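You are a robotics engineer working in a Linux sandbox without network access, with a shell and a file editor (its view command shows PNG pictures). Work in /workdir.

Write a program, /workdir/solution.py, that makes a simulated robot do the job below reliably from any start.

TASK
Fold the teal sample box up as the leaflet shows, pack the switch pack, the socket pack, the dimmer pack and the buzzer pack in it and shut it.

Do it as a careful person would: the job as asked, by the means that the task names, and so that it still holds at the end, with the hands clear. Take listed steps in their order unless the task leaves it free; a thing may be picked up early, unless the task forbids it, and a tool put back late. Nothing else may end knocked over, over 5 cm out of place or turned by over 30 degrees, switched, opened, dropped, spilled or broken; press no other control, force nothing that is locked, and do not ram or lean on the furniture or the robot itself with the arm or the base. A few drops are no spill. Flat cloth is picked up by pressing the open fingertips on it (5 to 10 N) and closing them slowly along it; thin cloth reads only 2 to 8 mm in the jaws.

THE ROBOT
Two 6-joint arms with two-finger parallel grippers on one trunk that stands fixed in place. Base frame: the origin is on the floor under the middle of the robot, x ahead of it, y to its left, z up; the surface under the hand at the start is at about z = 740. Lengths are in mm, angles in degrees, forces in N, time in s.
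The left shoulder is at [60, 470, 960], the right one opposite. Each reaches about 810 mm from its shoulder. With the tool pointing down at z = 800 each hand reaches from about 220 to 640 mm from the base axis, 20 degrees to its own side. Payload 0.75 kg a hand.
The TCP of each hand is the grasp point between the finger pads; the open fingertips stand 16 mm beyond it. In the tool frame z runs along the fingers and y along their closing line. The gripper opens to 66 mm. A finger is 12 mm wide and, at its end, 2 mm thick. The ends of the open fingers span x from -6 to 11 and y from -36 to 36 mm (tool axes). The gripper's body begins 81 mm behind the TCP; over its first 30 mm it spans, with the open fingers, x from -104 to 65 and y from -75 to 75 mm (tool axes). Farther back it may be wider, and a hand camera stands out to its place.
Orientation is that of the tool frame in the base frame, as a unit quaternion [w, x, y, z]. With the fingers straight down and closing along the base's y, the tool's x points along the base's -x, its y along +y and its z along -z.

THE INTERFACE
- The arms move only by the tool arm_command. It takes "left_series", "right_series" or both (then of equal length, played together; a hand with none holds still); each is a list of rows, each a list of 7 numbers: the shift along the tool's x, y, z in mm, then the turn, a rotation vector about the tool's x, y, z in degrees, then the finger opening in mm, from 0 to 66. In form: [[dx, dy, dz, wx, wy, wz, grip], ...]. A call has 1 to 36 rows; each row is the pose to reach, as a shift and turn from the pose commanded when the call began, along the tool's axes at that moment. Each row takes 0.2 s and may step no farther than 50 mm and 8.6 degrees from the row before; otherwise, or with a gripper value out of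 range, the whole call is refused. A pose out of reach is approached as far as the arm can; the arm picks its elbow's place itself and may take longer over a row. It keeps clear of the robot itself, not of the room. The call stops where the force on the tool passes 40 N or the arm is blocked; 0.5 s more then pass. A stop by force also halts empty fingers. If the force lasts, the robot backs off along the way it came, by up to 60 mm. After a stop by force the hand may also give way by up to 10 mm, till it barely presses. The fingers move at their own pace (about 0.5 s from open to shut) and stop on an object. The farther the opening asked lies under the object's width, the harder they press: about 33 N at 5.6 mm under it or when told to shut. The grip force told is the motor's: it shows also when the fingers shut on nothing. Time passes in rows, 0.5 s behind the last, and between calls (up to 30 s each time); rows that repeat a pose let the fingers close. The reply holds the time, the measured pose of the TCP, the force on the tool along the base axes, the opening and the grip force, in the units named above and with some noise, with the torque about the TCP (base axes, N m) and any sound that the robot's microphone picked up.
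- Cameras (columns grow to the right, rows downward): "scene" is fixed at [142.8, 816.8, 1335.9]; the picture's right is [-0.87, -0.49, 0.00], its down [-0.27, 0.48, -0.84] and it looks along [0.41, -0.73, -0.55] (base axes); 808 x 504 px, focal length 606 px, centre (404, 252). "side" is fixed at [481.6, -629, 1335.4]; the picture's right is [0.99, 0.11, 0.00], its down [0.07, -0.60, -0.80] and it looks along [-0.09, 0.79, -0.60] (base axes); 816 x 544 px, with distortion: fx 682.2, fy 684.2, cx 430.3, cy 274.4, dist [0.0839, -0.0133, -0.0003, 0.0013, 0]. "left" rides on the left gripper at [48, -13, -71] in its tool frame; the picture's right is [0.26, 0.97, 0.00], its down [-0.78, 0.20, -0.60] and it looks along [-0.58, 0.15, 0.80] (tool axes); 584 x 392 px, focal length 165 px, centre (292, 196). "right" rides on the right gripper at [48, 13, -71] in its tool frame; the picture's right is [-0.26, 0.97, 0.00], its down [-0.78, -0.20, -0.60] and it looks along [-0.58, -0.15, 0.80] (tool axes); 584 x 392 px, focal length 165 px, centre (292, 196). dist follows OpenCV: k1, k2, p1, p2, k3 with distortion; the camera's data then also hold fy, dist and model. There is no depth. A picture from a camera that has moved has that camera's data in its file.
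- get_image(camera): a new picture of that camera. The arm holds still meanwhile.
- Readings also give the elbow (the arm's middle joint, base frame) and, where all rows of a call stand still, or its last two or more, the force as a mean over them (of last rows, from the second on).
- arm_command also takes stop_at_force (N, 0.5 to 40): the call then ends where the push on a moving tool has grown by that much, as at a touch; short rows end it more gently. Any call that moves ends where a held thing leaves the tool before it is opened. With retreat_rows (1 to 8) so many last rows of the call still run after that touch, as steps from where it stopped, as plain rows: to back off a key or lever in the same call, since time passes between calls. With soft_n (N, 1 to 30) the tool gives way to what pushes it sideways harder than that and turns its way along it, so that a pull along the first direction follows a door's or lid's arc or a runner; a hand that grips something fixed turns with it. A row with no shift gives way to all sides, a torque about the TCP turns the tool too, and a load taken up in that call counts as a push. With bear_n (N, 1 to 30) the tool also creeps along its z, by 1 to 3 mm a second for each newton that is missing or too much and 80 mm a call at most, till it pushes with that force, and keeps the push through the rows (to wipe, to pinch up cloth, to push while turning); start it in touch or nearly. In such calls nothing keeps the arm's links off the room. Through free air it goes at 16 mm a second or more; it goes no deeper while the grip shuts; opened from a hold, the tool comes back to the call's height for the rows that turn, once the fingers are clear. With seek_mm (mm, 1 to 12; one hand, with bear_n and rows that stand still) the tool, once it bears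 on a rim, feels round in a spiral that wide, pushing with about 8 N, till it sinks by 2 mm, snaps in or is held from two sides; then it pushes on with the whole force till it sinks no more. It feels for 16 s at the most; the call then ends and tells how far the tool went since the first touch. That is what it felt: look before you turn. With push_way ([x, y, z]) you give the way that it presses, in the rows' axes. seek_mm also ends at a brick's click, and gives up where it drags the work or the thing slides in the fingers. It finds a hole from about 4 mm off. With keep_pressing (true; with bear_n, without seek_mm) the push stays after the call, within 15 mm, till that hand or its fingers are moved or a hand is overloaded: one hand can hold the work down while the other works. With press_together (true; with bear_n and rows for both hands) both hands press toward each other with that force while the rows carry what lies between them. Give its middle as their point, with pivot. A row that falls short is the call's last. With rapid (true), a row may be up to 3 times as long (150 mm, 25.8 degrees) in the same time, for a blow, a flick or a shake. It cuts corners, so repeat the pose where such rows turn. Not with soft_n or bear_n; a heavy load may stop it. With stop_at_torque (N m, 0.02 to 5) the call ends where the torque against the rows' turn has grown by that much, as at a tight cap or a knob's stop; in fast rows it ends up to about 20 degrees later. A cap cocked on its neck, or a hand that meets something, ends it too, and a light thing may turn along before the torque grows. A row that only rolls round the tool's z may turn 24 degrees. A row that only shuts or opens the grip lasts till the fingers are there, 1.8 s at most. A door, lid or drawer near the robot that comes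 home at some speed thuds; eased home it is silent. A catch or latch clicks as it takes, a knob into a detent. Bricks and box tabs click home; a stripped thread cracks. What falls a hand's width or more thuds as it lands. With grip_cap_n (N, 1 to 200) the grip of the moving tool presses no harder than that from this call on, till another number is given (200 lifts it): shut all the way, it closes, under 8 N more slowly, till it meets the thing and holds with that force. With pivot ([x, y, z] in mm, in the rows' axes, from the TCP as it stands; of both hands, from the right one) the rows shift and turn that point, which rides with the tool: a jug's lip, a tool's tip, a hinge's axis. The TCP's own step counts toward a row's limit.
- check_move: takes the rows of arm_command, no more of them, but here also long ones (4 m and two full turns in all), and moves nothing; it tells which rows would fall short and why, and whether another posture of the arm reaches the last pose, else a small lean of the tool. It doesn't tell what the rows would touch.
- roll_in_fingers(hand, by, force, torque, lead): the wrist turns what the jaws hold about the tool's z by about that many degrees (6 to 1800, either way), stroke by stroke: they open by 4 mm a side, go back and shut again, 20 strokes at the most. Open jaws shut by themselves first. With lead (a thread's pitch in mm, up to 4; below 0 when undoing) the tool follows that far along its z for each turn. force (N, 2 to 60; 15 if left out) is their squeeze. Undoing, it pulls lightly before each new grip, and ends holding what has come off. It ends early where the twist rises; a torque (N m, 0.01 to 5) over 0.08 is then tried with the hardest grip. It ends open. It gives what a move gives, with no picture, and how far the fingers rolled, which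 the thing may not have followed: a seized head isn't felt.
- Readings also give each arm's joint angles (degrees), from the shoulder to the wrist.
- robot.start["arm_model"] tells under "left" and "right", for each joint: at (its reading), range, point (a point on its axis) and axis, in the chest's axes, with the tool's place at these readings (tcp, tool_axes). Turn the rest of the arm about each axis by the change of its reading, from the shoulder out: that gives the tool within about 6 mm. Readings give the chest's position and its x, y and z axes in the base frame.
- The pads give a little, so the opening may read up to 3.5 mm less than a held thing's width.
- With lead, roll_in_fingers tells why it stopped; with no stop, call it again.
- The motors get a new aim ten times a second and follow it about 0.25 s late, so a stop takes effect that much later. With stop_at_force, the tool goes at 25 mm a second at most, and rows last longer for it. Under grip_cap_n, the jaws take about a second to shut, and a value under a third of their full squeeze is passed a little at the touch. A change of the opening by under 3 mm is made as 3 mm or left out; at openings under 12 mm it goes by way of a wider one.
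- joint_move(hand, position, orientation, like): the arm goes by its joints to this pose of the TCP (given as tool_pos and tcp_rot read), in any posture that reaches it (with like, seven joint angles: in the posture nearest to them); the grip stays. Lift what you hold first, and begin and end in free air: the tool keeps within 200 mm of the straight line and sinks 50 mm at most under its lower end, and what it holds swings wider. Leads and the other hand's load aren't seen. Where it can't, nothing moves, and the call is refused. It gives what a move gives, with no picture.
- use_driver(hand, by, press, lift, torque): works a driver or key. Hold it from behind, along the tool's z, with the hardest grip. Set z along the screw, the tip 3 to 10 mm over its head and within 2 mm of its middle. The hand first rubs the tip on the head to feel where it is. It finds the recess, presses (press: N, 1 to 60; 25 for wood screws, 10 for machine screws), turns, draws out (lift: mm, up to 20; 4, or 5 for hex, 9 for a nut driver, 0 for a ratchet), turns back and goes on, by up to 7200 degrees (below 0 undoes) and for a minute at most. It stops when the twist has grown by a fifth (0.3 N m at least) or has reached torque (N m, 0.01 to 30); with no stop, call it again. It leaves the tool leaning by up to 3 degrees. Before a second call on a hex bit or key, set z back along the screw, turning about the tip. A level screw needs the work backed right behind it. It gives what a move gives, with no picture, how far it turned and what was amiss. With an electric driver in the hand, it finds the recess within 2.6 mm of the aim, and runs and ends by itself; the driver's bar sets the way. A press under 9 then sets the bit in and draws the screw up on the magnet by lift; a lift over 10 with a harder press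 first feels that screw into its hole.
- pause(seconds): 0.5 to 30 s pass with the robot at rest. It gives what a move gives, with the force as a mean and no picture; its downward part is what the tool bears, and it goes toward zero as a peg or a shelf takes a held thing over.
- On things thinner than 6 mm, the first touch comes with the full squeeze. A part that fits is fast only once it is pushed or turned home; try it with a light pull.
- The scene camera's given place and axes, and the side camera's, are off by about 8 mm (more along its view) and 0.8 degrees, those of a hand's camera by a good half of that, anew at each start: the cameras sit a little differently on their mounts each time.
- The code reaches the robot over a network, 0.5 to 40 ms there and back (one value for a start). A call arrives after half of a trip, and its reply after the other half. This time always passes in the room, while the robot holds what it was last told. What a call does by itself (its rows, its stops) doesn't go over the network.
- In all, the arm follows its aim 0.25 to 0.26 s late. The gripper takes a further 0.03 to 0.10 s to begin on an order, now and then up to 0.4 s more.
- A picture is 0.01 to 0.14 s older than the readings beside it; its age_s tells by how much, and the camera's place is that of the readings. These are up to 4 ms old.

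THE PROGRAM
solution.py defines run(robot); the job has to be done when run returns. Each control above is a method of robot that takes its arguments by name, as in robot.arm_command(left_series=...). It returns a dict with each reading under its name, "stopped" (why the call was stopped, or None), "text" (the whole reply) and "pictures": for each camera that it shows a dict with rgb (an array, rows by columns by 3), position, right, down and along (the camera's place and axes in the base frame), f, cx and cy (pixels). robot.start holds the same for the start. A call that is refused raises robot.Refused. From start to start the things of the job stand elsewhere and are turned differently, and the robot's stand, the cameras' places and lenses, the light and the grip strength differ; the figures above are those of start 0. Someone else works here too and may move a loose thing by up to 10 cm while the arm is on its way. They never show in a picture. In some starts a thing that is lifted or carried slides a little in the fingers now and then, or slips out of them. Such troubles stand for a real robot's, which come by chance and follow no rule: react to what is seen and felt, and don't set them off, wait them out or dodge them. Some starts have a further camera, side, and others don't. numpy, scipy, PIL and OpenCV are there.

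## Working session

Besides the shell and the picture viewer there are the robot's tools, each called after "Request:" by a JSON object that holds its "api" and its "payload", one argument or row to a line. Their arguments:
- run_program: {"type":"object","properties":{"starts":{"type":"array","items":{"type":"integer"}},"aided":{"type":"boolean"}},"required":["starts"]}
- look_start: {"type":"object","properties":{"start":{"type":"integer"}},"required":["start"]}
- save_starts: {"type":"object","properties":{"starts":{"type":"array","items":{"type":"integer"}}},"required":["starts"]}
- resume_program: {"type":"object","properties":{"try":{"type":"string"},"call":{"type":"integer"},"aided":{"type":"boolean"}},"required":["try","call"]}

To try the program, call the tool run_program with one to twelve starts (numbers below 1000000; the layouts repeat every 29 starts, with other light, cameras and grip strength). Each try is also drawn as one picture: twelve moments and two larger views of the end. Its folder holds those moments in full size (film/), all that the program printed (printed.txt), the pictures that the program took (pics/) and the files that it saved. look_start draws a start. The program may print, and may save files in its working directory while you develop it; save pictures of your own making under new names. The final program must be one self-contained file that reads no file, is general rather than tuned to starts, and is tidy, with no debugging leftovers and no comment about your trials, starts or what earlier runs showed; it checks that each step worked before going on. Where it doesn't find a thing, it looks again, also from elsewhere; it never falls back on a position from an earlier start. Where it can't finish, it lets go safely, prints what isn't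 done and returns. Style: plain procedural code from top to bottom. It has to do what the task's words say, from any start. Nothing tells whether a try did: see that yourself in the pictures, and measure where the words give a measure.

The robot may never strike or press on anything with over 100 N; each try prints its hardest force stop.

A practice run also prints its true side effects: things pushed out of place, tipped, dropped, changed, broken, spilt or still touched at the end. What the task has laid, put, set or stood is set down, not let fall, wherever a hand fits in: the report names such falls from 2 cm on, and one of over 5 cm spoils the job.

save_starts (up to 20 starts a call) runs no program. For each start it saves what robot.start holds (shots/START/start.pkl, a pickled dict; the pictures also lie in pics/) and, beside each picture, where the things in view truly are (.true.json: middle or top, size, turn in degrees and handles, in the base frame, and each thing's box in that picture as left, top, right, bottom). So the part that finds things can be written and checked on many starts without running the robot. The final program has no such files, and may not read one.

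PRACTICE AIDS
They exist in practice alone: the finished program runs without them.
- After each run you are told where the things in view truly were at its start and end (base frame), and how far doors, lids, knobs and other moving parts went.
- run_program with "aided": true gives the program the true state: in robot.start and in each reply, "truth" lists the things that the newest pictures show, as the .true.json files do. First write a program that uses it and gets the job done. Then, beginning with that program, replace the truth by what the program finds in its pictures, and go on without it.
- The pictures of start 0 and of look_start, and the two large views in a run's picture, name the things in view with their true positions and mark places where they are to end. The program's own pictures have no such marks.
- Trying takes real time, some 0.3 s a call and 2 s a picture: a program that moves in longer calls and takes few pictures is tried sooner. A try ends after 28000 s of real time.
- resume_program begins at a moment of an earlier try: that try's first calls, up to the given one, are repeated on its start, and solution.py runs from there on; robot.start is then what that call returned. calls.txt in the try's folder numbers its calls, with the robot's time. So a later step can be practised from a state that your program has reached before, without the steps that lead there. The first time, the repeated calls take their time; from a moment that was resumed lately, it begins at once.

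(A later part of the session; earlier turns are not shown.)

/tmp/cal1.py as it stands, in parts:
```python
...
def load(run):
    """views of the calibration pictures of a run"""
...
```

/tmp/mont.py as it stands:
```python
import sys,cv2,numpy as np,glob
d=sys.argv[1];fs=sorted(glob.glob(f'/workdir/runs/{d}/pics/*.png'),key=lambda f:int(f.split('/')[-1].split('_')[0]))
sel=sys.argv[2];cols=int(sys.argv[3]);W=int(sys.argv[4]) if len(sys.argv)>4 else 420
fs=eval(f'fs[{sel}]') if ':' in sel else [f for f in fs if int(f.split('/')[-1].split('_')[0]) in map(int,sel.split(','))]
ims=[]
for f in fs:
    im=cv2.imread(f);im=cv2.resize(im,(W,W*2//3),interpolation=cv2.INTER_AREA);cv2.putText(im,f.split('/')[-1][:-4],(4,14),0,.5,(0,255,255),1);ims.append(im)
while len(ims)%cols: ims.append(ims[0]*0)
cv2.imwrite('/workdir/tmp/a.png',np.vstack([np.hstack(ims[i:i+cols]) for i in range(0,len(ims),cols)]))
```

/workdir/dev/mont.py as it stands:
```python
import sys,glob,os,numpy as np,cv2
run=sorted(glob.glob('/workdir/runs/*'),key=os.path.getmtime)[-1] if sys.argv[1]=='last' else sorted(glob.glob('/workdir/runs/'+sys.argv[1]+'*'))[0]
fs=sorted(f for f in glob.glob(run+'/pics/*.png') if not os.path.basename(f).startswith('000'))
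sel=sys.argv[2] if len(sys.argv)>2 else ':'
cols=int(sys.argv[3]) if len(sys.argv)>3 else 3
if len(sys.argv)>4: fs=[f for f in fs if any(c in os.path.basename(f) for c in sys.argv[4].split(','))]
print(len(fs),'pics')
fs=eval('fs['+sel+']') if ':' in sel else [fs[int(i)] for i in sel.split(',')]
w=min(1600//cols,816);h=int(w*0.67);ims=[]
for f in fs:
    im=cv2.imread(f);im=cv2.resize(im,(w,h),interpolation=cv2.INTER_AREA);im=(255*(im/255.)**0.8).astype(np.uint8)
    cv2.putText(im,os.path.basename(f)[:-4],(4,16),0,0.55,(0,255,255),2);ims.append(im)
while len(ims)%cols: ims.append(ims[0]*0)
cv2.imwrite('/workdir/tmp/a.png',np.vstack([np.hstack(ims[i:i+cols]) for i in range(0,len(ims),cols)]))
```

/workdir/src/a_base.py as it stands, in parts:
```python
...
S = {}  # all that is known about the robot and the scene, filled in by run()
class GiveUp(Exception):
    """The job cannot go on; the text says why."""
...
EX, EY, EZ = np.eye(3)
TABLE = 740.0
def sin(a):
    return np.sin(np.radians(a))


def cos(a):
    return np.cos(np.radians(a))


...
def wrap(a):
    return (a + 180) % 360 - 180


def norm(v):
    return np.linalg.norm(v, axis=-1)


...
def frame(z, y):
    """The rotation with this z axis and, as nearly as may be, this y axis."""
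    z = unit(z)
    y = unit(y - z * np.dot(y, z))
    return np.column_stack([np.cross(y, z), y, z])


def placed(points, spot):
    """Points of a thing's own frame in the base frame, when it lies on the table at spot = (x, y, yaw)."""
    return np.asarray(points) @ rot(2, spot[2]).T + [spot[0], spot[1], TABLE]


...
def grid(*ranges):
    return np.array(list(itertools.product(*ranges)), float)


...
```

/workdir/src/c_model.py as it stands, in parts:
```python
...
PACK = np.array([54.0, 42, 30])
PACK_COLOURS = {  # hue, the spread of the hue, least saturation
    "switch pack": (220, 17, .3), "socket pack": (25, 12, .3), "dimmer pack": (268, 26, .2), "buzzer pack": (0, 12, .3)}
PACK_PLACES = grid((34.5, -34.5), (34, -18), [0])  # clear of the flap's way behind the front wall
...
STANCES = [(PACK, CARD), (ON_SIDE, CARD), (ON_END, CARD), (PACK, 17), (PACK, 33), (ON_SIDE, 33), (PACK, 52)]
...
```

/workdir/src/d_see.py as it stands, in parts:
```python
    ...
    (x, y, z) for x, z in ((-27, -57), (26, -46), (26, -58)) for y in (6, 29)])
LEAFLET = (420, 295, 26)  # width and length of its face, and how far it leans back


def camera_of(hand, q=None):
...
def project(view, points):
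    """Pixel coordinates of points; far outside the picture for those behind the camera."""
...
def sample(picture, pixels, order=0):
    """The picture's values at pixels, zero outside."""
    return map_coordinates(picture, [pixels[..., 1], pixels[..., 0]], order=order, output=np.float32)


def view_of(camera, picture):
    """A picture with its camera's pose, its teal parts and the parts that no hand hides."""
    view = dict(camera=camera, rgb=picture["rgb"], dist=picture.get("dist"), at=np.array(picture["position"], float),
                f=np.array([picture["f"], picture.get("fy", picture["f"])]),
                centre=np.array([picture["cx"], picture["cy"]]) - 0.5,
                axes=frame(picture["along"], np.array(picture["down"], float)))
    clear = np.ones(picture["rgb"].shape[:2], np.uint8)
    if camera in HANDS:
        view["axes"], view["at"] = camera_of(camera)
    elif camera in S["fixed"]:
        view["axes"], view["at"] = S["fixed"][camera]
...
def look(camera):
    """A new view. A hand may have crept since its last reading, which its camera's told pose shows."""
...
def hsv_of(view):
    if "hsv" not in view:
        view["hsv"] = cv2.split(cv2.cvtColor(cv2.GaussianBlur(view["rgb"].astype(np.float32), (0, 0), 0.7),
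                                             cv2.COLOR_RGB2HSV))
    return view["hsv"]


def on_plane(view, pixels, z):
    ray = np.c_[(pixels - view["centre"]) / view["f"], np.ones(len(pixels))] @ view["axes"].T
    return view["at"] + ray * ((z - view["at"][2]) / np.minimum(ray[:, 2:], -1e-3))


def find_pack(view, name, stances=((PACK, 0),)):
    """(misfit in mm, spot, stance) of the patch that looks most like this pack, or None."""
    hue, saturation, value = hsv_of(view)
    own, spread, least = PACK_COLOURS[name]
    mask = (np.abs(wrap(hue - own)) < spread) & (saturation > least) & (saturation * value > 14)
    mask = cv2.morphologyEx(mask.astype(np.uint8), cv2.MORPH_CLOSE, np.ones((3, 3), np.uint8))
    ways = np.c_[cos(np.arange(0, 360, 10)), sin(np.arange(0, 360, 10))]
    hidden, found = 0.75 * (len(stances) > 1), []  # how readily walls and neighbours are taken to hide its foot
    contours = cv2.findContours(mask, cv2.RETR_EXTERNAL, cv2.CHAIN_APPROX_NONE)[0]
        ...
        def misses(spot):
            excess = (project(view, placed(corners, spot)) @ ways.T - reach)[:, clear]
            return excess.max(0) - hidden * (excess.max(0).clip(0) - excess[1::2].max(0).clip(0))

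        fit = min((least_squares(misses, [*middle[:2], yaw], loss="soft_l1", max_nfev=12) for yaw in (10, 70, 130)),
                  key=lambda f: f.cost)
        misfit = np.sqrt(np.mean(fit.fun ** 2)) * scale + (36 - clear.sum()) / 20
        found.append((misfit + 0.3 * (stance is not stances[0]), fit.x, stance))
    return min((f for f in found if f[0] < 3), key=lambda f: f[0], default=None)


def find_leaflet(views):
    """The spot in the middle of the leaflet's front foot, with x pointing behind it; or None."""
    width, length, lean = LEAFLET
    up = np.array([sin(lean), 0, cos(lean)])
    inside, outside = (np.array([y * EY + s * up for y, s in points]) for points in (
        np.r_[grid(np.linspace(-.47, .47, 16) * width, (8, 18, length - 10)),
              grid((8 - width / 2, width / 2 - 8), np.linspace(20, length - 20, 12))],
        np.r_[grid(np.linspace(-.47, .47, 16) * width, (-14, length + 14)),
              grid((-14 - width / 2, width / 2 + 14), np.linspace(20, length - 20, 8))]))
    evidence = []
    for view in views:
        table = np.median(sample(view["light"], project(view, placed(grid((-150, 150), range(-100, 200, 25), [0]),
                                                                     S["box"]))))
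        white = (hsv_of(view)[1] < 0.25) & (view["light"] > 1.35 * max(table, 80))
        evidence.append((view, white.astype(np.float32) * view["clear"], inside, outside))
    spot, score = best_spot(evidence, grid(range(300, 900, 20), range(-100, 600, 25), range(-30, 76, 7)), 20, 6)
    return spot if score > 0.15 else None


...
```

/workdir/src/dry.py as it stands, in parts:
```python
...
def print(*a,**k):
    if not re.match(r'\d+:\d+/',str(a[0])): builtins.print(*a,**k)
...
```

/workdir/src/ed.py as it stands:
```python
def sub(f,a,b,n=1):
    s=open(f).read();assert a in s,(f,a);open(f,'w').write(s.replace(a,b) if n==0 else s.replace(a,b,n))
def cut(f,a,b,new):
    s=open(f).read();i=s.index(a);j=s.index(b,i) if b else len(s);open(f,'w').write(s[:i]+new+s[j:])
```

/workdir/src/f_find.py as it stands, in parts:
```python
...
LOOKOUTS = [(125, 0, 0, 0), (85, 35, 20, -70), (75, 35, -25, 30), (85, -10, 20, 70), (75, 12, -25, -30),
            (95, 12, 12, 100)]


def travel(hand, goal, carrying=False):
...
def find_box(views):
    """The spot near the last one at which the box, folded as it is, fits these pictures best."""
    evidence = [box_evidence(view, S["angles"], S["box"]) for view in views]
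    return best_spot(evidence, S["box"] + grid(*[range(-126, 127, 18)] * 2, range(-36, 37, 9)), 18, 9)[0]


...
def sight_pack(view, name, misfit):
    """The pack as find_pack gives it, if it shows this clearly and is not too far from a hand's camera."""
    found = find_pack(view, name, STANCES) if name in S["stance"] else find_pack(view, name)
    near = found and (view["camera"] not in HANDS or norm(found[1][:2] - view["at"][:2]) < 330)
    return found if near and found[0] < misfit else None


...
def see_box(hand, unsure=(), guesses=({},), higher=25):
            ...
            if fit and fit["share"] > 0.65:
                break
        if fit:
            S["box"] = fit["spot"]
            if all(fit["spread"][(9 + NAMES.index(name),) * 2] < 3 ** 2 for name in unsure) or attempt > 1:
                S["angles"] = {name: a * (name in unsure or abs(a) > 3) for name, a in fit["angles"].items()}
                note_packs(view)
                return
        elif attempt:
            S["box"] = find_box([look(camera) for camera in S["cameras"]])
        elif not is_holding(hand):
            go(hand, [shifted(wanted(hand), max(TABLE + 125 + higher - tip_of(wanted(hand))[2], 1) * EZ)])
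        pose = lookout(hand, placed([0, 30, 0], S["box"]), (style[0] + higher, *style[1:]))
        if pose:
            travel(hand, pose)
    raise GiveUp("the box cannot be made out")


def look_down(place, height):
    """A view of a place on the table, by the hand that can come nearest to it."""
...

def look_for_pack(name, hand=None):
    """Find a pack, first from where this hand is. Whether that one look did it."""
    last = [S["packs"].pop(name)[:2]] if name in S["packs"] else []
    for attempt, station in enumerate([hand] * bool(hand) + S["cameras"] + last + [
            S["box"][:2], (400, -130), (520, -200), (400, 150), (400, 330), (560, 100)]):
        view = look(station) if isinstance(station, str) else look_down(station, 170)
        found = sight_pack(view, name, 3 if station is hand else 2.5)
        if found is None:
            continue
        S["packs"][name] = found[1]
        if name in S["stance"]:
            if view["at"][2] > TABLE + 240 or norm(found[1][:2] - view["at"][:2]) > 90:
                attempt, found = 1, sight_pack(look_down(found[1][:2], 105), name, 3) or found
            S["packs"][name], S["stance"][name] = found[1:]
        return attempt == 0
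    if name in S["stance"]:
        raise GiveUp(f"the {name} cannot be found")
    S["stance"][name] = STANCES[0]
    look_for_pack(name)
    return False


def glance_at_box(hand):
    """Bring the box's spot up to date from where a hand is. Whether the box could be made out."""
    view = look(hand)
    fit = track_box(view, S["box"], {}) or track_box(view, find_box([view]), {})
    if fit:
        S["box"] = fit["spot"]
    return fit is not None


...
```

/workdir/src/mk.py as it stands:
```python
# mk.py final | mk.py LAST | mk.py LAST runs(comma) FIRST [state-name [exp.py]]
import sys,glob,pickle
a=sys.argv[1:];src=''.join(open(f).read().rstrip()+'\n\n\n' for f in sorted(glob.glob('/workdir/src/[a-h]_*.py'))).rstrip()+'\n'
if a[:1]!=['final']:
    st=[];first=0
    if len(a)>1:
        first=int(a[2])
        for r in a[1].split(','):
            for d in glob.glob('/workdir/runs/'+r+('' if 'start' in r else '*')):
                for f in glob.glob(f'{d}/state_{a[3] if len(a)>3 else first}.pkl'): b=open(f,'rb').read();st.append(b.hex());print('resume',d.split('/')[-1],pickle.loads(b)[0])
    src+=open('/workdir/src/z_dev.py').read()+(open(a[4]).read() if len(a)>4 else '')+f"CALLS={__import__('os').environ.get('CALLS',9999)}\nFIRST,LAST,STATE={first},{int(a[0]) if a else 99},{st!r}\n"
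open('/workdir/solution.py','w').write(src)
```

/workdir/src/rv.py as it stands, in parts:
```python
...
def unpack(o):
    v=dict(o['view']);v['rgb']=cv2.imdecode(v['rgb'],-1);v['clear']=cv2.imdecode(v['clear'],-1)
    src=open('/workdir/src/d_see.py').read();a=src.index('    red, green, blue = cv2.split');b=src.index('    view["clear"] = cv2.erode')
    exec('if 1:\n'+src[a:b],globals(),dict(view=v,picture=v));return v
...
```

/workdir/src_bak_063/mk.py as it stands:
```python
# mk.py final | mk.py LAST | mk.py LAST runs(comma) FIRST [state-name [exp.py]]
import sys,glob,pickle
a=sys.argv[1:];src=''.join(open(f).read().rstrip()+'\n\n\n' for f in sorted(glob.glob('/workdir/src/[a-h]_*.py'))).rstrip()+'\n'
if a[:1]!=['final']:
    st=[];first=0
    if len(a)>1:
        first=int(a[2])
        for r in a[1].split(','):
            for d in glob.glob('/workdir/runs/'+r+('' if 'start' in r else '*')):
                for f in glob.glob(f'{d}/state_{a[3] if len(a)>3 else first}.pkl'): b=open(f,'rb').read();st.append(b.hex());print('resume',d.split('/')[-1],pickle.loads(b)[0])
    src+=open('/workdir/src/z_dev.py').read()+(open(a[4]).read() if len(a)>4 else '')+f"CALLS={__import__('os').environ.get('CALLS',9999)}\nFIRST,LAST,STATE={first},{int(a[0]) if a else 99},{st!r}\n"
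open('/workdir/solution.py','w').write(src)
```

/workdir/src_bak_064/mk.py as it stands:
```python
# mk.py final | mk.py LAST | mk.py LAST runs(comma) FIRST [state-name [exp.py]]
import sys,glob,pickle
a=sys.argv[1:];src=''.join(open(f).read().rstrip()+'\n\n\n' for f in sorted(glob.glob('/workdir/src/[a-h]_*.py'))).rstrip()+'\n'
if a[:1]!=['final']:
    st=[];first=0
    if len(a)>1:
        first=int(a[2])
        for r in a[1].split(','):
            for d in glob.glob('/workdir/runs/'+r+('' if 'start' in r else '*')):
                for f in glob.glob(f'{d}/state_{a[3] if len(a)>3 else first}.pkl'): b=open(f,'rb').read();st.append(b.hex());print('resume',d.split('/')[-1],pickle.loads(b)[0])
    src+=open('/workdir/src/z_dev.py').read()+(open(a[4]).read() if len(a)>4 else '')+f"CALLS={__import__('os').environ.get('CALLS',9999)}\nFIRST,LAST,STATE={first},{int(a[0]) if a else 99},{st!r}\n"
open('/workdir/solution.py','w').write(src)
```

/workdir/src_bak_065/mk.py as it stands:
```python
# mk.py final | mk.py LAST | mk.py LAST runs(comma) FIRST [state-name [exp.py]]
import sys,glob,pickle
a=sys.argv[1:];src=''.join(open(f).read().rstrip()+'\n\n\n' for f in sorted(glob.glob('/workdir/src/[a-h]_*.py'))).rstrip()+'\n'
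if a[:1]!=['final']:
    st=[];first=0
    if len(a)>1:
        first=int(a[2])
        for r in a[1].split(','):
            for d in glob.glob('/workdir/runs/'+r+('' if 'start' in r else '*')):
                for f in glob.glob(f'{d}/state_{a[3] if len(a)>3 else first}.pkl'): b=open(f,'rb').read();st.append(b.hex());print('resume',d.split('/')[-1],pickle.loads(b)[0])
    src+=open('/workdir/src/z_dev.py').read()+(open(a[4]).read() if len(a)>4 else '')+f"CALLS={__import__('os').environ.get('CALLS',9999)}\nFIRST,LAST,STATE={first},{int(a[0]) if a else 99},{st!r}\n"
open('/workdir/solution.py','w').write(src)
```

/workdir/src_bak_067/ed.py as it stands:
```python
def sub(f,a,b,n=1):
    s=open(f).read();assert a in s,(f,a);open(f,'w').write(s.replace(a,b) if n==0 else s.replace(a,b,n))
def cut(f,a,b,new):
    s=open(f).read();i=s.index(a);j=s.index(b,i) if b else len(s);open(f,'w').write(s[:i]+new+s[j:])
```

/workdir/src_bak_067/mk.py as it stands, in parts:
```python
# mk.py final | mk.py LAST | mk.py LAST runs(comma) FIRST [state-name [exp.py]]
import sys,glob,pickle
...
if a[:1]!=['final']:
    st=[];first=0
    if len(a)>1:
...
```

View /workdir/tmp/b.png

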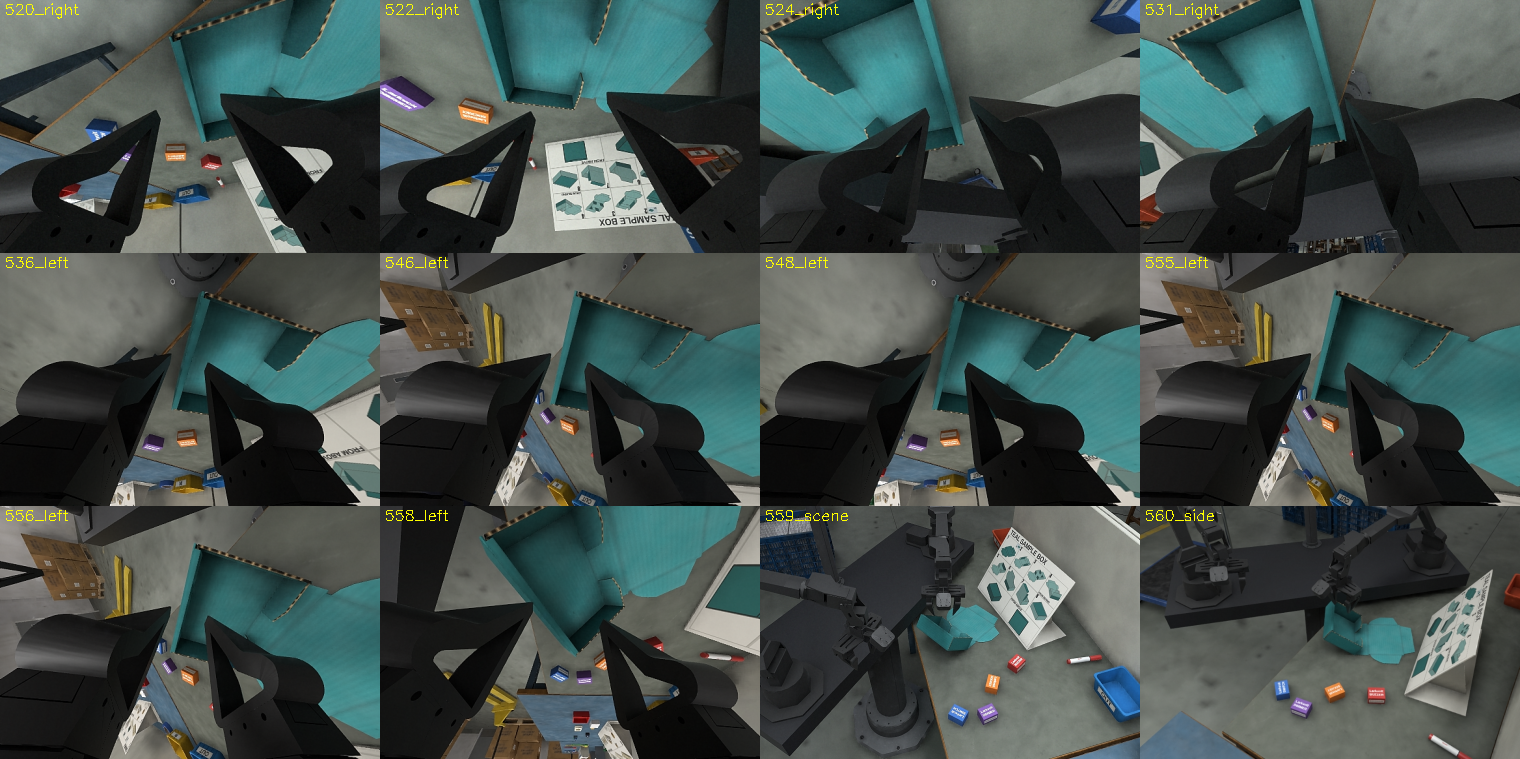

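View /workdir/tmp/a.png

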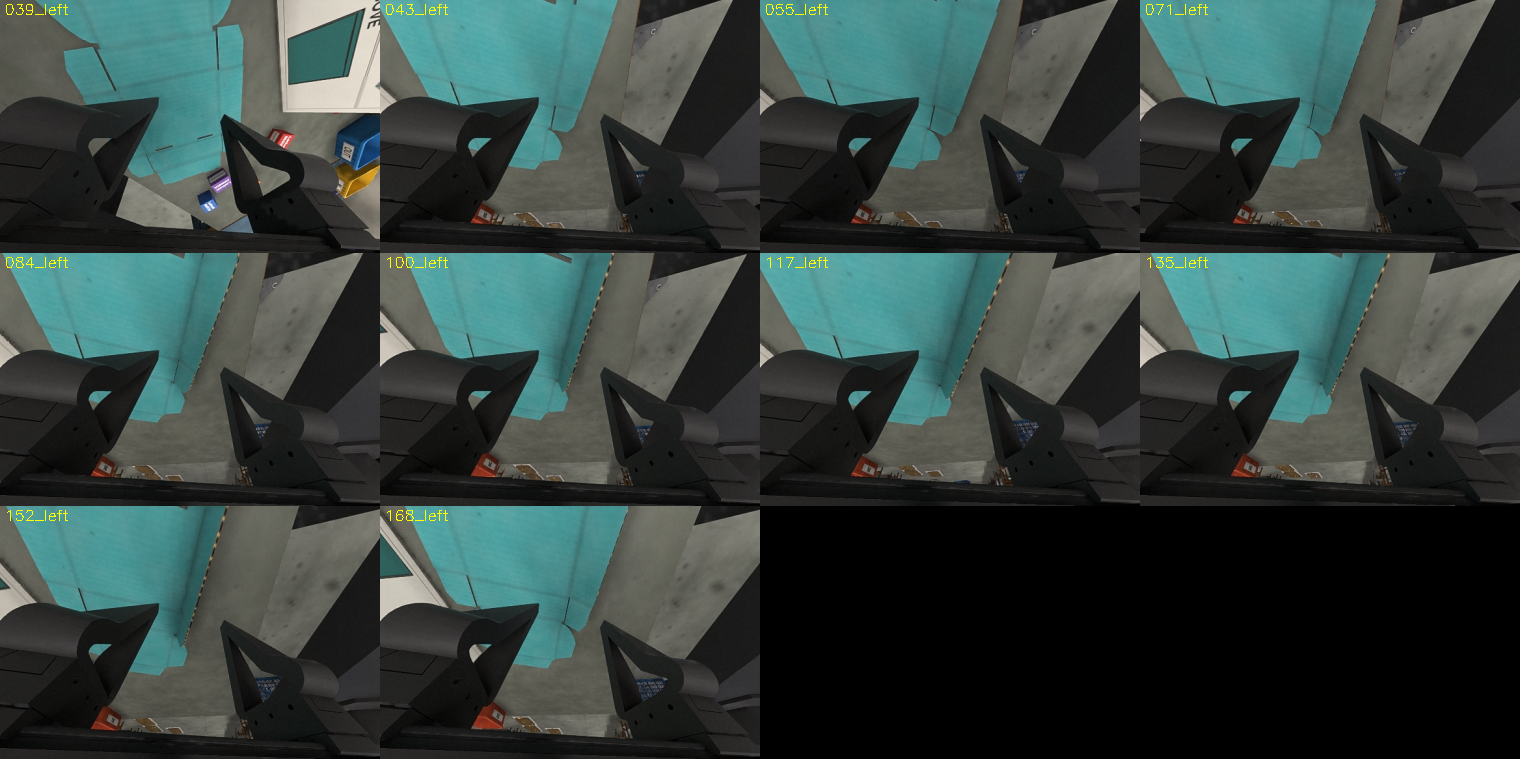

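```bash
cd /workdir/src; cat > /tmp/t1.py <<'E'
import sys,glob,json
exec(''.join(open(f).read() for f in sorted(glob.glob('/workdir/src/[a-f]_*.py'))).replace("return min((f for f in found if f[0] < 3), key","print([(round(f[0],2),f[1].round(),f[2][0],f[2][1]) for f in sorted(found,key=lambda f:f[0])[:3]]);return min((f for f in found if f[0] < 3), key"))
np.set_printoptions(precision=2,suppress=True,linewidth=170)
d='/workdir/runs/067_start1022/pics/'
for n in ('743_scene','759_scene','760_side','746_left','748_left','762_left','750_right'):
    rgb=cv2.imread(d+n+'.png')[...,::-1].copy();p=json.load(open(d+n+'.json'))
    v=dict(camera=n.split('_')[1],rgb=rgb,dist=p.get('dist'),at=np.array(p['position']),f=np.array([p['f'],p.get('fy',p['f'])]),centre=np.array([p['cx'],p['cy']])-.5,axes=frame(p['along'],np.array(p['down'])),clear=np.ones(rgb.shape[:2],np.uint8))
    print(n,v['at']);find_pack(v,'socket pack');find_pack(v,'socket pack',STANCES)
E
python3 /tmp/t1.py; cd ..; python3 /tmp/mont.py 067_start1022 699,708,717,720,737,742,743,759 4 380; python3 -c "
import cv2;a=cv2.imread('/workdir/runs/067_start1022/pics/759_scene.png')[310:390,335:415];b=cv2.imread('/workdir/tmp/a.png');a=cv2.resize(a,(253,253),interpolation=cv2.INTER_NEAREST);b[253:506,-253:]=a;cv2.imwrite('/workdir/tmp/a.png',b)"
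```

```text
743_scene [  46.2 -374.6 1584.6]
[]
[]
759_scene [  46.2 -374.6 1584.6]
[]
[]
760_side [ 532.   606.3 1538. ]
[(np.float64(19.63), array([288., -67.,  78.]), array([54., 42., 30.]), 0)]
[(np.float64(8.28), array([305., -15.,  11.]), array([30., 42., 54.]), 3.0), (np.float64(10.79), array([299., -32.,  89.]), array([54., 30., 42.]), 3.0), (np.float64(10.97), array([308.,  -5.,  96.]), array([54., 30., 42.]), 33)]
746_left [277.9  29.6 995.8]
[(np.float64(1.82), array([279., -81.,  55.]), array([54., 42., 30.]), 0), (np.float64(19.55), array([ 197., -438.,   96.]), array([54., 42., 30.]), 0)]
[(np.float64(1.09), array([280., -71.,  59.]), array([54., 42., 30.]), 17), (np.float64(1.47), array([279., -79.,  55.]), array([54., 42., 30.]), 3.0), (np.float64(2.36), array([280., -58.,  52.]), array([54., 30., 42.]), 33)]
748_left [ 350.3  154.5 1003.2]
[(np.float64(5.28), array([284., -98.,  59.]), array([54., 42., 30.]), 0)]
[(np.float64(3.08), array([297., -54.,  58.]), array([54., 30., 42.]), 33), (np.float64(3.41), array([289., -81., 132.]), array([30., 42., 54.]), 3.0), (np.float64(3.47), array([294., -65.,  68.]), array([54., 42., 30.]), 33)]
762_left [352.5 157.4 999. ]
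[(np.float64(9.2), array([284., -99.,  59.]), array([54., 42., 30.]), 0)]
[(np.float64(4.11), array([296., -59.,  60.]), array([54., 30., 42.]), 33), (np.float64(5.05), array([300., -49.,  81.]), array([54., 42., 30.]), 52), (np.float64(5.22), array([294., -68.,  69.]), array([54., 42., 30.]), 33)]
750_right [ 343.2 -167.4  988.6]
[(np.float64(20.96), array([ 802., -436.,   -2.]), array([54., 42., 30.]), 0)]
[(np.float64(3.33), array([688., 459.,  81.]), array([54., 42., 30.]), 52), (np.float64(3.99), array([729., 532.,  92.]), array([54., 42., 30.]), 33), (np.float64(4.43), array([707., 495.,  99.]), array([54., 30., 42.]), 33)]
```

View /workdir/tmp/a.png

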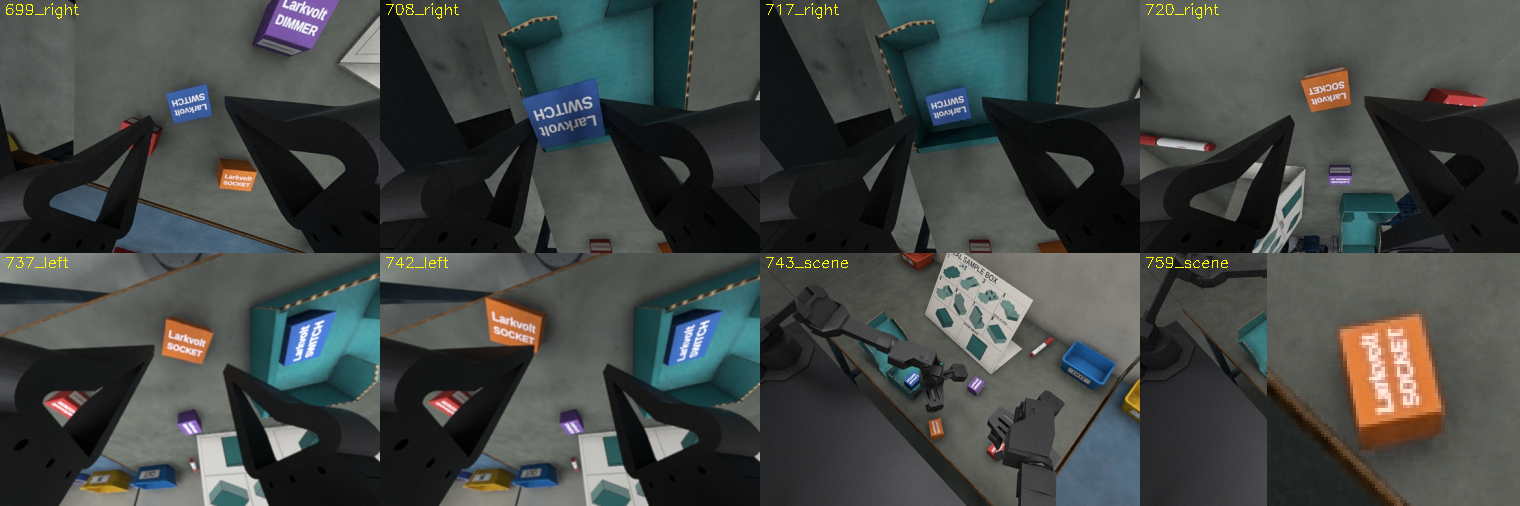

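```bash
cd /workdir/src; cat > /tmp/e.py <<'E'
from ed import *
cut('d_see.py','def find_pack(view','def find_leaflet','''def patches(view, name, vivid):
    """The outlines of the patches that have a pack's colour, at least so vividly."""
    hue, saturation, value = hsv_of(view)
    own, spread, least = PACK_COLOURS[name]
    mask = (np.abs(wrap(hue - own)) < spread) & (saturation > least) & (saturation * value > vivid)
    mask = cv2.morphologyEx(mask.astype(np.uint8), cv2.MORPH_CLOSE, np.ones((3, 3), np.uint8))
    return [line[:, 0].astype(float) for line in cv2.findContours(mask, cv2.RETR_EXTERNAL, cv2.CHAIN_APPROX_NONE)[0]]


def patch_place(view, outline, height):
    """Where a patch lies if it is at this height and the mm to a pixel there; None if no pack could look so."""
    middle = on_plane(view, (outline.min(0) + outline.max(0))[None] / 2, TABLE + height)[0]
    scale = (middle - view["at"]) @ view["axes"][:, 2] / view["f"][0]
    fits = 100 < middle[0] < 800 and abs(middle[1]) < 600 and 35 < np.ptp(outline, axis=0).max() * scale < 150
    return (middle[:2], scale) if fits else None


def fit_pack(view, outline, stance, hidden):
    """(misfit in mm, spot) of a pack that stands so, or None. hidden: how readily its foot is taken to be hidden."""
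    (size, floor), ways = stance, np.c_[cos(np.arange(0, 360, 10)), sin(np.arange(0, 360, 10))]
    place = patch_place(view, outline, floor + size[2] / 2)
    clear = place and sample(view["clear"], outline[(outline @ ways.T).argmax(0)] + 2 * ways) > 0
    if place is None or clear.sum() < 22:
        return None
    corners, reach = grid((-.5, .5), (-.5, .5), (0, 1)) * size + floor * EZ, (outline @ ways.T).max(0) + 0.2

    def misses(spot):
        excess = (project(view, placed(corners, spot)) @ ways.T - reach)[:, clear]
        return excess.max(0) - hidden * (excess.max(0).clip(0) - excess[1::2].max(0).clip(0))

    fit = min((least_squares(misses, [*place[0], yaw], loss="soft_l1", max_nfev=12) for yaw in (10, 70, 130)),
              key=lambda f: f.cost)
    return np.sqrt(np.mean(fit.fun ** 2)) * place[1] + (36 - clear.sum()) / 20, fit.x


def find_pack(view, name, stances=((PACK, 0),)):
    """(misfit in mm, spot, stance) of the patch that looks most like this pack, or None."""
    for vivid in VIVID:
        found = [(fit[0] + 0.3 * (stance is not stances[0]), fit[1], stance)
                 for outline, stance in itertools.product(patches(view, name, vivid), stances)
                 for fit in [fit_pack(view, outline, stance, 0.75 * (len(stances) > 1))] if fit]
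        best = min(found, key=lambda f: f[0], default=None)
        if best and best[0] < 3:
            return best
    return None


def glimpses(view, name):
    """The places within reach where something of a pack's colour and about its size shows, hidden in part or not."""
    places = (patch_place(view, outline, 20) for vivid in VIVID for outline in patches(view, name, vivid)
              if cv2.contourArea(outline.astype(np.float32)) > 0.15 * np.ptp(outline, axis=0).max() ** 2)
    return [place for place, _ in filter(None, places) if 200 < place[0] < 720 and abs(place[1]) < 450]


''')
sub('d_see.py','''LEAFLET = (420, 295, 26)  # width and length of its face, and how far it leans back
''','''LEAFLET = (420, 295, 26)  # width and length of its face, and how far it leans back
VIVID = (14, 55)  # least chroma of a pack's patch; the second parts it from dull things of its hue that it touches
''')
cut('f_find.py','def look_for_pack','def glance_at_box','''def look_for_pack(name, hand=None):
    """Find a pack, first from where this hand is. Whether that one look did it."""
    last = [S["packs"].pop(name)[:2]] if name in S["packs"] else []
    stations, hints, direct = [hand] * bool(hand) + S["cameras"], [], True
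    places = last + [S["box"][:2], (400, -130), (520, -200), (300, -130), (400, 150), (400, 330), (560, 100)]
    while stations or places:
        station = (stations or places).pop(0)
        view = look(station) if isinstance(station, str) else look_down(station, 170)
        found = sight_pack(view, name, 3 if station is hand else 2.5)
        if found:
            S["packs"][name] = found[1]
            if name in S["stance"]:
                if view["at"][2] > TABLE + 240 or norm(found[1][:2] - view["at"][:2]) > 90:
                    direct, found = False, sight_pack(look_down(found[1][:2], 105), name, 3) or found
                S["packs"][name], S["stance"][name] = found[1:]
            return direct
        direct = False
        for place in glimpses(view, name):
            if len(hints) < 5 and all(norm(place - hint) > 30 for hint in hints):
                hints.append(place)
                places.append(place)
                places.sort(key=lambda x: not any(x is hint for hint in hints))
    if name in S["stance"]:
        raise GiveUp(f"the {name} cannot be found")
    S["stance"][name] = STANCES[0]
    look_for_pack(name)
    return False


''')
sub('f_find.py','''            if len(hints) < 5 and all(norm(place - hint) > 30 for hint in hints):
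                hints.append(place)
                places.append(place)
                places.sort(key=lambda x: not any(x is hint for hint in hints))
''','''            if len(hints) < 5 and all(norm(place - hint) > 30 for hint in hints):
                hints.append(place)
                places.insert(0, place)
''')
sub('f_find.py','''        elif attempt:
            S["box"] = find_box([look(camera) for camera in S["cameras"]])
''','''        elif attempt:
            S["box"] = find_box([look(camera) for camera in S["cameras"]])
            if attempt == 1 and S["locked"] and not S["packed"]:
                guesses = [*guesses, *({"floor": tilt, "back wall": back} for tilt, back in TRAY_TILTS)]
''')
sub('f_find.py','''            (95, 12, 12, 100)]
''','''            (95, 12, 12, 100)]
TRAY_TILTS = [(0, 0), (0, 18), (0, 33), (26, 26), (34, 34), (42, 42)]  # how the floor and the back wall may rest
''')
E
PYTHONPATH=. python3 /tmp/e.py
cat > /tmp/t1.py <<'E'
import sys,glob,json,time
exec(''.join(open(f).read() for f in sorted(glob.glob('/workdir/src/[a-f]_*.py'))))
np.set_printoptions(precision=1,suppress=True,linewidth=170)
d='/workdir/runs/067_start1022/pics/'
for n in ('742_left','743_scene','759_scene','760_side','746_left','748_left','762_left','750_right'):
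    rgb=cv2.imread(d+n+'.png')[...,::-1].copy();p=json.load(open(d+n+'.json'))
    v=dict(camera=n.split('_')[1],rgb=rgb,dist=p.get('dist'),at=np.array(p['position']),f=np.array([p['f'],p.get('fy',p['f'])]),centre=np.array([p['cx'],p['cy']])-.5,axes=frame(p['along'],np.array(p['down'])),clear=np.ones(rgb.shape[:2],np.uint8))
    t=time.time();f=find_pack(v,'socket pack');print(n,f and (round(f[0],2),f[1]),f'{time.time()-t:.2f}s',{k[:3]:[list(map(int,x)) for x in glimpses(v,k)] for k in PACK_COLOURS})
E
python3 /tmp/t1.py; cat /tmp/tf.py | head -30
```

```text
742_left (np.float64(1.27), array([285. , -83.7,  59.6])) 0.02s {'swi': [[426, 96], [341, 126], [241, -136], [342, 128]], 'soc': [[281, -85]], 'dim': [[485, -57], [502, -61]], 'buz': [[377, -280], [377, -282]]}
743_scene (np.float64(1.74), array([281.2, -79.9,  58.1])) 0.03s {'swi': [[345, 119], [348, 123]], 'soc': [[279, -82]], 'dim': [[498, -72], [501, -79], [500, -54]], 'buz': [[352, -267], [357, -264]]}
759_scene (np.float64(1.48), array([281.2, -79.3,  58.7])) 0.02s {'swi': [[347, 117], [351, 121]], 'soc': [[279, -81]], 'dim': [[498, -72], [501, -78], [501, -53]], 'buz': [[358, -266], [360, -266]]}
760_side None 0.03s {'swi': [[346, 119], [343, 114]], 'soc': [[294, -42]], 'dim': [], 'buz': [[368, -292]]}
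746_left (np.float64(1.82), array([279.3, -80.9,  55.4])) 0.02s {'swi': [[336, 120], [338, 123]], 'soc': [[277, -80], [280, -79]], 'dim': [[483, -60], [488, -66]], 'buz': [[376, -262], [381, -268]]}
748_left (np.float64(1.09), array([284.1, -99.4,  60.4])) 0.03s {'swi': [[340, 107], [340, 107]], 'soc': [[281, -100], [283, -99]], 'dim': [[501, -63]], 'buz': [[392, -297], [392, -303]]}
762_left (np.float64(0.98), array([284. , -99.2,  60.2])) 0.03s {'swi': [[340, 106], [340, 107]], 'soc': [[280, -103], [283, -99]], 'dim': [[501, -64], [507, -71]], 'buz': [[390, -301], [390, -303]]}
750_right None 0.02s {'swi': [[343, 128], [342, 125]], 'soc': [[296, -66], [294, -63]], 'dim': [[500, -75], [508, -72]], 'buz': []}
import sys,time,pickle,glob,json
exec(''.join(open(f).read()+'\n\n' for f in sorted(glob.glob('/workdir/src/[a-h]_*.py'))))
np.set_printoptions(precision=0,suppress=True,linewidth=200)
class R: pass
class Stop(Exception): pass
def calibrate(v): raise Stop
_fb=fit_blank;L=[]
def fit_blank(v,s):
    f=_fb(v,s);L.append(f"{v['camera'][:2]}{f['count']}/{f['share']*100:.0f}" if f else '-');return f
for s in sys.argv[1:]:
    r=R();r.start=pickle.load(open(f'/workdir/shots/{s}/start.pkl','rb'));S.clear();S['robot']=r;t=time.time();L.clear()
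    T={}
    for f in glob.glob(f'/workdir/shots/{s}/pics/*.true.json'):
        j=json.load(open(f));T.update({x['name']:x for x in (j if isinstance(j,list) else j['things'])})
    try: look_round()
    except Stop: pass
    b=T['teal sample box'];e=S['box']-np.r_[b['centre'][:2],b['yaw']];e[2]=wrap(e[2]);n=len(r.start['pictures'])
    pe=[round(norm(S['packs'][k][:2]-T[k]['centre'][:2])) if k in S['packs'] and k in T else -1 for k in PACK_COLOURS]
    print(s,e,'|'.join(' '.join(L[i:i+n]) for i in range(0,len(L),n)),pe,S['leaflet'] is not None,S['edge'],round(time.time()-t),flush=True)
```

```bash
cd /workdir/src; python3 /tmp/tf.py 67 80 3 13 2>&1 | cut -c1-60,100-220; python3 mk.py 13
```

```text
67 [ -1. -14.   0.] - - - -|- - - -|- - - -|- - - -|sc266/85, 14] True [244.   0.   0.] 12
80 [  5. -10.   1.] - - - -|- - - -|- - - -|- - - -|sc255/84rue [252.   9.   2.] 11
3 [ 1. -8. -0.] - - - -|- - - -|- - - -|- - - -|sc184/76 ri7 True [104. 100.  44.] 11
13 [ 3. -7. -0.] - - - -|- - - -|- - - -|- - - -|sc255/82 - [135. 131.  44.] 11
```

Request:
{"api": "run_program", "payload": {
  "starts": [1018,1022,1023,1027,1028,1029,1030,1031,1032,1033,1034,1035],
  "aided": true
}}

```text
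start 1018: the program ran to its end; ended at 1246 s after 798 calls; force stops 1, the hardest at 42 N; side effects: none; picture: runs/068_start1018/film.png
truly, at the start (base frame, mm): teal sample box middle [336.0, 114.0, 741.0], turned 71.0 degrees; switch pack middle [441.0, -99.0, 755.0], turned -171.0 degrees; teal sample box inside top [335.0, 115.0, 743.0], turned 71.0 degrees; socket pack middle [588.0, -69.0, 755.0], turned -77.0 degrees; dimmer pack middle [621.0, -182.0, 755.0], turned 55.0 degrees; buzzer pack middle [629.0, 58.0, 755.0], turned 75.0 degrees; teal sample box right side middle [371.0, 218.0, 741.0], turned to -0.0 degrees (shut 90.0, open 0.0); teal sample box right front ear middle [461.0, 187.0, 741.0], turned to -0.0 degrees (shut 90.0, open 0.0); leaflet middle [527.0, 352.0, 873.0], turned -36.0 degrees; teal sample box right back ear middle [283.0, 247.0, 741.0], turned to 0.0 degrees (shut 90.0, open 0.0); teal sample box front wall middle [426.0, 84.0, 741.0], turned to -0.0 degrees (shut 90.0, open 0.0); teal sample box wall top middle [453.0, 75.0, 741.0], turned to -0.0 degrees (shut 90.0, open 0.0); teal sample box back wall middle [247.0, 144.0, 741.0], turned to -0.0 degrees (shut 90.0, open 0.0); teal sample box inner wall middle [479.0, 66.0, 741.0], turned to -0.0 degrees (shut 90.0, open 0.0); teal sample box left side middle [301.0, 11.0, 741.0], turned to -0.0 degrees (shut 90.0, open 0.0); teal sample box right lid wing middle [191.0, 267.0, 741.0], turned to 0.0 degrees (shut 90.0, open 0.0)
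truly, at the end (base frame, mm): teal sample box middle [390.0, -24.0, 741.0], turned 15.0 degrees; switch pack middle [359.0, -54.0, 758.0], turned -165.0 degrees; teal sample box inside top [389.0, -23.0, 743.0], turned 15.0 degrees; socket pack middle [345.0, -8.0, 758.0], turned 16.0 degrees; dimmer pack middle [427.0, -32.0, 758.0], turned 15.0 degrees; buzzer pack middle [412.0, 19.0, 758.0], turned 14.0 degrees; leaflet middle [527.0, 352.0, 873.0], turned -36.0 degrees; teal sample box left front ear middle [353.0, -102.0, 767.0], turned to 89.6 degrees (shut 90.0, open 0.0); teal sample box wall top middle [406.0, -88.0, 792.0], turned to 86.6 degrees (shut 90.0, open 0.0); teal sample box front wall middle [407.0, -91.0, 767.0], turned to 89.4 degrees (shut 90.0, open 0.0); teal sample box inner wall middle [405.0, -85.0, 767.0], turned to 92.6 degrees (shut 90.0, open 0.0); teal sample box left side middle [308.0, -46.0, 767.0], turned to 89.5 degrees (shut 90.0, open 0.0); teal sample box left lid wing middle [313.0, -41.0, 769.0], turned to 94.3 degrees (shut 90.0, open 0.0); teal sample box back wall middle [372.0, 43.0, 767.0], turned to 89.9 degrees (shut 90.0, open 0.0); teal sample box right back ear middle [428.0, 54.0, 767.0], turned to 89.6 degrees (shut 90.0, open 0.0); teal sample box left back ear middle [319.0, 25.0, 767.0], turned to 89.6 degrees (shut 90.0, open 0.0)
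truly, parts that move: teal sample box right side turns from 90 (shut) to 0 (open) degrees: -0 at the start, -0 to 141.9 on the way, 89.5 at the end; teal sample box right front ear turns from 90 (shut) to 0 (open) degrees: -0 at the start, -14.4 to 150.5 on the way, 89.6 at the end; teal sample box right back ear turns from 90 (shut) to 0 (open) degrees: 0 at the start, -14.4 to 153.7 on the way, 89.6 at the end; teal sample box front wall turns from 90 (shut) to 0 (open) degrees: -0 at the start, -8.3 to 90.6 on the way, 89.4 at the end; teal sample box wall top turns from 90 (shut) to 0 (open) degrees: -0 at the start, -0.2 to 89.8 on the way, 86.6 at the end; teal sample box back wall turns from 90 (shut) to 0 (open) degrees: -0 at the start, -1.4 to 90.5 on the way, 89.9 at the end; teal sample box inner wall turns from 90 (shut) to 0 (open) degrees: -0 at the start, -0 to 127.7 on the way, 92.6 at the end; teal sample box left side turns from 90 (shut) to 0 (open) degrees: -0 at the start, -0 to 140.9 on the way, 89.5 at the end
0:29/96s 1:220/342s 2:258/416s 3:270/445s 4:293/498s 5:314/545s 6:444/718s 7:466/763s 8:644/1040s 9:673/1082s 10:703/1117s 11:734/1152s 12:766/1191s 13:796/1241s cpu 83 LS=90 LF=90 LB=90 RB=90 FW=89 WT=87 IW=93 BW=90 LW=94

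start 1022: the program ran to its end; ended at 1196 s after 758 calls; force stops 1, the hardest at 40 N; side effects: none; picture: runs/068_start1022/film.png
truly, at the start (base frame, mm): teal sample box middle [381.0, 102.0, 741.0], turned 11.0 degrees; switch pack middle [435.0, -199.0, 755.0], turned -145.0 degrees; teal sample box inside top [380.0, 104.0, 743.0], turned 11.0 degrees; socket pack middle [555.0, -286.0, 755.0], turned 17.0 degrees; dimmer pack middle [507.0, -76.0, 755.0], turned 6.0 degrees; buzzer pack middle [379.0, -278.0, 755.0], turned -180.0 degrees; teal sample box left side middle [274.0, 81.0, 741.0], turned to -0.0 degrees (shut 90.0, open 0.0); teal sample box left front ear middle [292.0, -12.0, 741.0], turned to -0.0 degrees (shut 90.0, open 0.0); teal sample box inner wall middle [410.0, -46.0, 741.0], turned to -0.0 degrees (shut 90.0, open 0.0); teal sample box left back ear middle [256.0, 173.0, 741.0], turned to 0.0 degrees (shut 90.0, open 0.0); teal sample box front wall middle [399.0, 10.0, 741.0], turned to -0.0 degrees (shut 90.0, open 0.0); teal sample box wall top middle [405.0, -18.0, 741.0], turned to -0.0 degrees (shut 90.0, open 0.0); teal sample box back wall middle [362.0, 195.0, 741.0], turned to -0.0 degrees (shut 90.0, open 0.0); teal sample box left lid wing middle [248.0, 266.0, 741.0], turned to 0.0 degrees (shut 90.0, open 0.0); teal sample box right side middle [488.0, 123.0, 741.0], turned to -0.0 degrees (shut 90.0, open 0.0); teal sample box right front ear middle [506.0, 30.0, 741.0], turned to -0.0 degrees (shut 90.0, open 0.0)
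truly, at the end (base frame, mm): teal sample box middle [431.0, 171.0, 741.0], turned 14.0 degrees; switch pack middle [399.0, 149.0, 758.0], turned -167.0 degrees; teal sample box inside top [430.0, 173.0, 743.0], turned 14.0 degrees; socket pack middle [387.0, 197.0, 758.0], turned 14.0 degrees; dimmer pack middle [455.0, 215.0, 758.0], turned 13.0 degrees; buzzer pack middle [465.0, 165.0, 758.0], turned -167.0 degrees; teal sample box left back ear middle [361.0, 222.0, 767.0], turned to 89.6 degrees (shut 90.0, open 0.0); teal sample box back wall middle [414.0, 238.0, 767.0], turned to 90.0 degrees (shut 90.0, open 0.0); teal sample box lid middle [430.0, 176.0, 790.0], turned to 91.5 degrees (shut 90.0, open 0.0); teal sample box left lid wing middle [354.0, 155.0, 771.0], turned to 93.2 degrees (shut 90.0, open 0.0); teal sample box right back ear middle [470.0, 249.0, 767.0], turned to 89.6 degrees (shut 90.0, open 0.0); teal sample box left side middle [349.0, 151.0, 767.0], turned to 89.3 degrees (shut 90.0, open 0.0); teal sample box right lid wing middle [505.0, 192.0, 771.0], turned to 97.7 degrees (shut 90.0, open 0.0); teal sample box wall top middle [446.0, 107.0, 792.0], turned to 87.5 degrees (shut 90.0, open 0.0); teal sample box right side middle [513.0, 191.0, 767.0], turned to 89.3 degrees (shut 90.0, open 0.0); teal sample box left front ear middle [393.0, 94.0, 767.0], turned to 89.6 degrees (shut 90.0, open 0.0)
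truly, parts that move: teal sample box left side turns from 90 (shut) to 0 (open) degrees: -0 at the start, -0 to 140.3 on the way, 89.3 at the end; teal sample box left front ear turns from 90 (shut) to 0 (open) degrees: -0 at the start, -13.3 to 149.6 on the way, 89.6 at the end; teal sample box inner wall turns from 90 (shut) to 0 (open) degrees: -0 at the start, -0 to 126.1 on the way, 91.6 at the end; teal sample box left back ear turns from 90 (shut) to 0 (open) degrees: 0 at the start, -13.3 to 154.9 on the way, 89.6 at the end; teal sample box front wall turns from 90 (shut) to 0 (open) degrees: -0 at the start, -6.6 to 90.6 on the way, 89.4 at the end; teal sample box wall top turns from 90 (shut) to 0 (open) degrees: -0 at the start, -0.2 to 88.8 on the way, 87.5 at the end; teal sample box back wall turns from 90 (shut) to 0 (open) degrees: -0 at the start, -0.9 to 90.6 on the way, 90 at the end; teal sample box left lid wing turns from 90 (shut) to 0 (open) degrees: 0 at the start, 0 to 172 on the way, 93.2 at the end
0:29/91s 1:190/312s 2:214/365s 3:233/405s 4:250/451s 5:261/480s 6:378/640s 7:401/684s 8:594/951s 9:628/995s 10:659/1042s 11:693/1085s 12:727/1138s 13:756/1189s cpu 74 LS=89 RS=89 LF=90 LB=90 RB=90 WT=88 BW=90 LID=92 LW=93 RW=98

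start 1023: the program ran to its end; ended at 1214 s after 771 calls; force stops 5, the hardest at 52 N; side effects: none; picture: runs/068_start1023/film.png
truly, at the start (base frame, mm): teal sample box middle [431.0, 108.0, 741.0], turned -23.0 degrees; switch pack middle [339.0, -170.0, 755.0], turned -98.0 degrees; teal sample box inside top [431.0, 110.0, 743.0], turned -23.0 degrees; socket pack middle [478.0, -188.0, 755.0], turned -71.0 degrees; dimmer pack middle [412.0, -114.0, 755.0], turned 178.0 degrees; buzzer pack middle [600.0, -104.0, 755.0], turned -136.0 degrees; teal sample box left side middle [330.0, 151.0, 741.0], turned to -0.0 degrees (shut 90.0, open 0.0); teal sample box left front ear middle [293.0, 63.0, 741.0], turned to -0.0 degrees (shut 90.0, open 0.0); teal sample box left back ear middle [367.0, 237.0, 741.0], turned to 0.0 degrees (shut 90.0, open 0.0); teal sample box front wall middle [394.0, 21.0, 741.0], turned to -0.0 degrees (shut 90.0, open 0.0); teal sample box back wall middle [467.0, 195.0, 741.0], turned to -0.0 degrees (shut 90.0, open 0.0); teal sample box inner wall middle [372.0, -30.0, 741.0], turned to -0.0 degrees (shut 90.0, open 0.0); teal sample box wall top middle [383.0, -5.0, 741.0], turned to -0.0 degrees (shut 90.0, open 0.0); teal sample box left lid wing middle [413.0, 318.0, 741.0], turned to 0.0 degrees (shut 90.0, open 0.0); teal sample box right front ear middle [494.0, -22.0, 741.0], turned to -0.0 degrees (shut 90.0, open 0.0); teal sample box right side middle [531.0, 66.0, 741.0], turned to -0.0 degrees (shut 90.0, open 0.0)
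truly, at the end (base frame, mm): teal sample box middle [379.0, 126.0, 741.0], turned -2.0 degrees; switch pack middle [339.0, 107.0, 758.0], turned 177.0 degrees; teal sample box inside top [379.0, 127.0, 743.0], turned -2.0 degrees; socket pack middle [416.0, 158.0, 758.0], turned -2.0 degrees; dimmer pack middle [344.0, 160.0, 758.0], turned 178.0 degrees; buzzer pack middle [411.0, 107.0, 758.0], turned -3.0 degrees; teal sample box left back ear middle [325.0, 194.0, 767.0], turned to 89.6 degrees (shut 90.0, open 0.0); teal sample box back wall middle [381.0, 195.0, 767.0], turned to 89.9 degrees (shut 90.0, open 0.0); teal sample box lid middle [379.0, 131.0, 790.0], turned to 91.4 degrees (shut 90.0, open 0.0); teal sample box right back ear middle [437.0, 190.0, 767.0], turned to 89.6 degrees (shut 90.0, open 0.0); teal sample box left lid wing middle [301.0, 131.0, 771.0], turned to 94.8 degrees (shut 90.0, open 0.0); teal sample box left side middle [295.0, 129.0, 767.0], turned to 89.3 degrees (shut 90.0, open 0.0); teal sample box right lid wing middle [456.0, 126.0, 771.0], turned to 96.7 degrees (shut 90.0, open 0.0); teal sample box right side middle [463.0, 123.0, 767.0], turned to 89.3 degrees (shut 90.0, open 0.0); teal sample box wall top middle [377.0, 60.0, 792.0], turned to 88.3 degrees (shut 90.0, open 0.0); teal sample box left front ear middle [322.0, 62.0, 767.0], turned to 89.6 degrees (shut 90.0, open 0.0)
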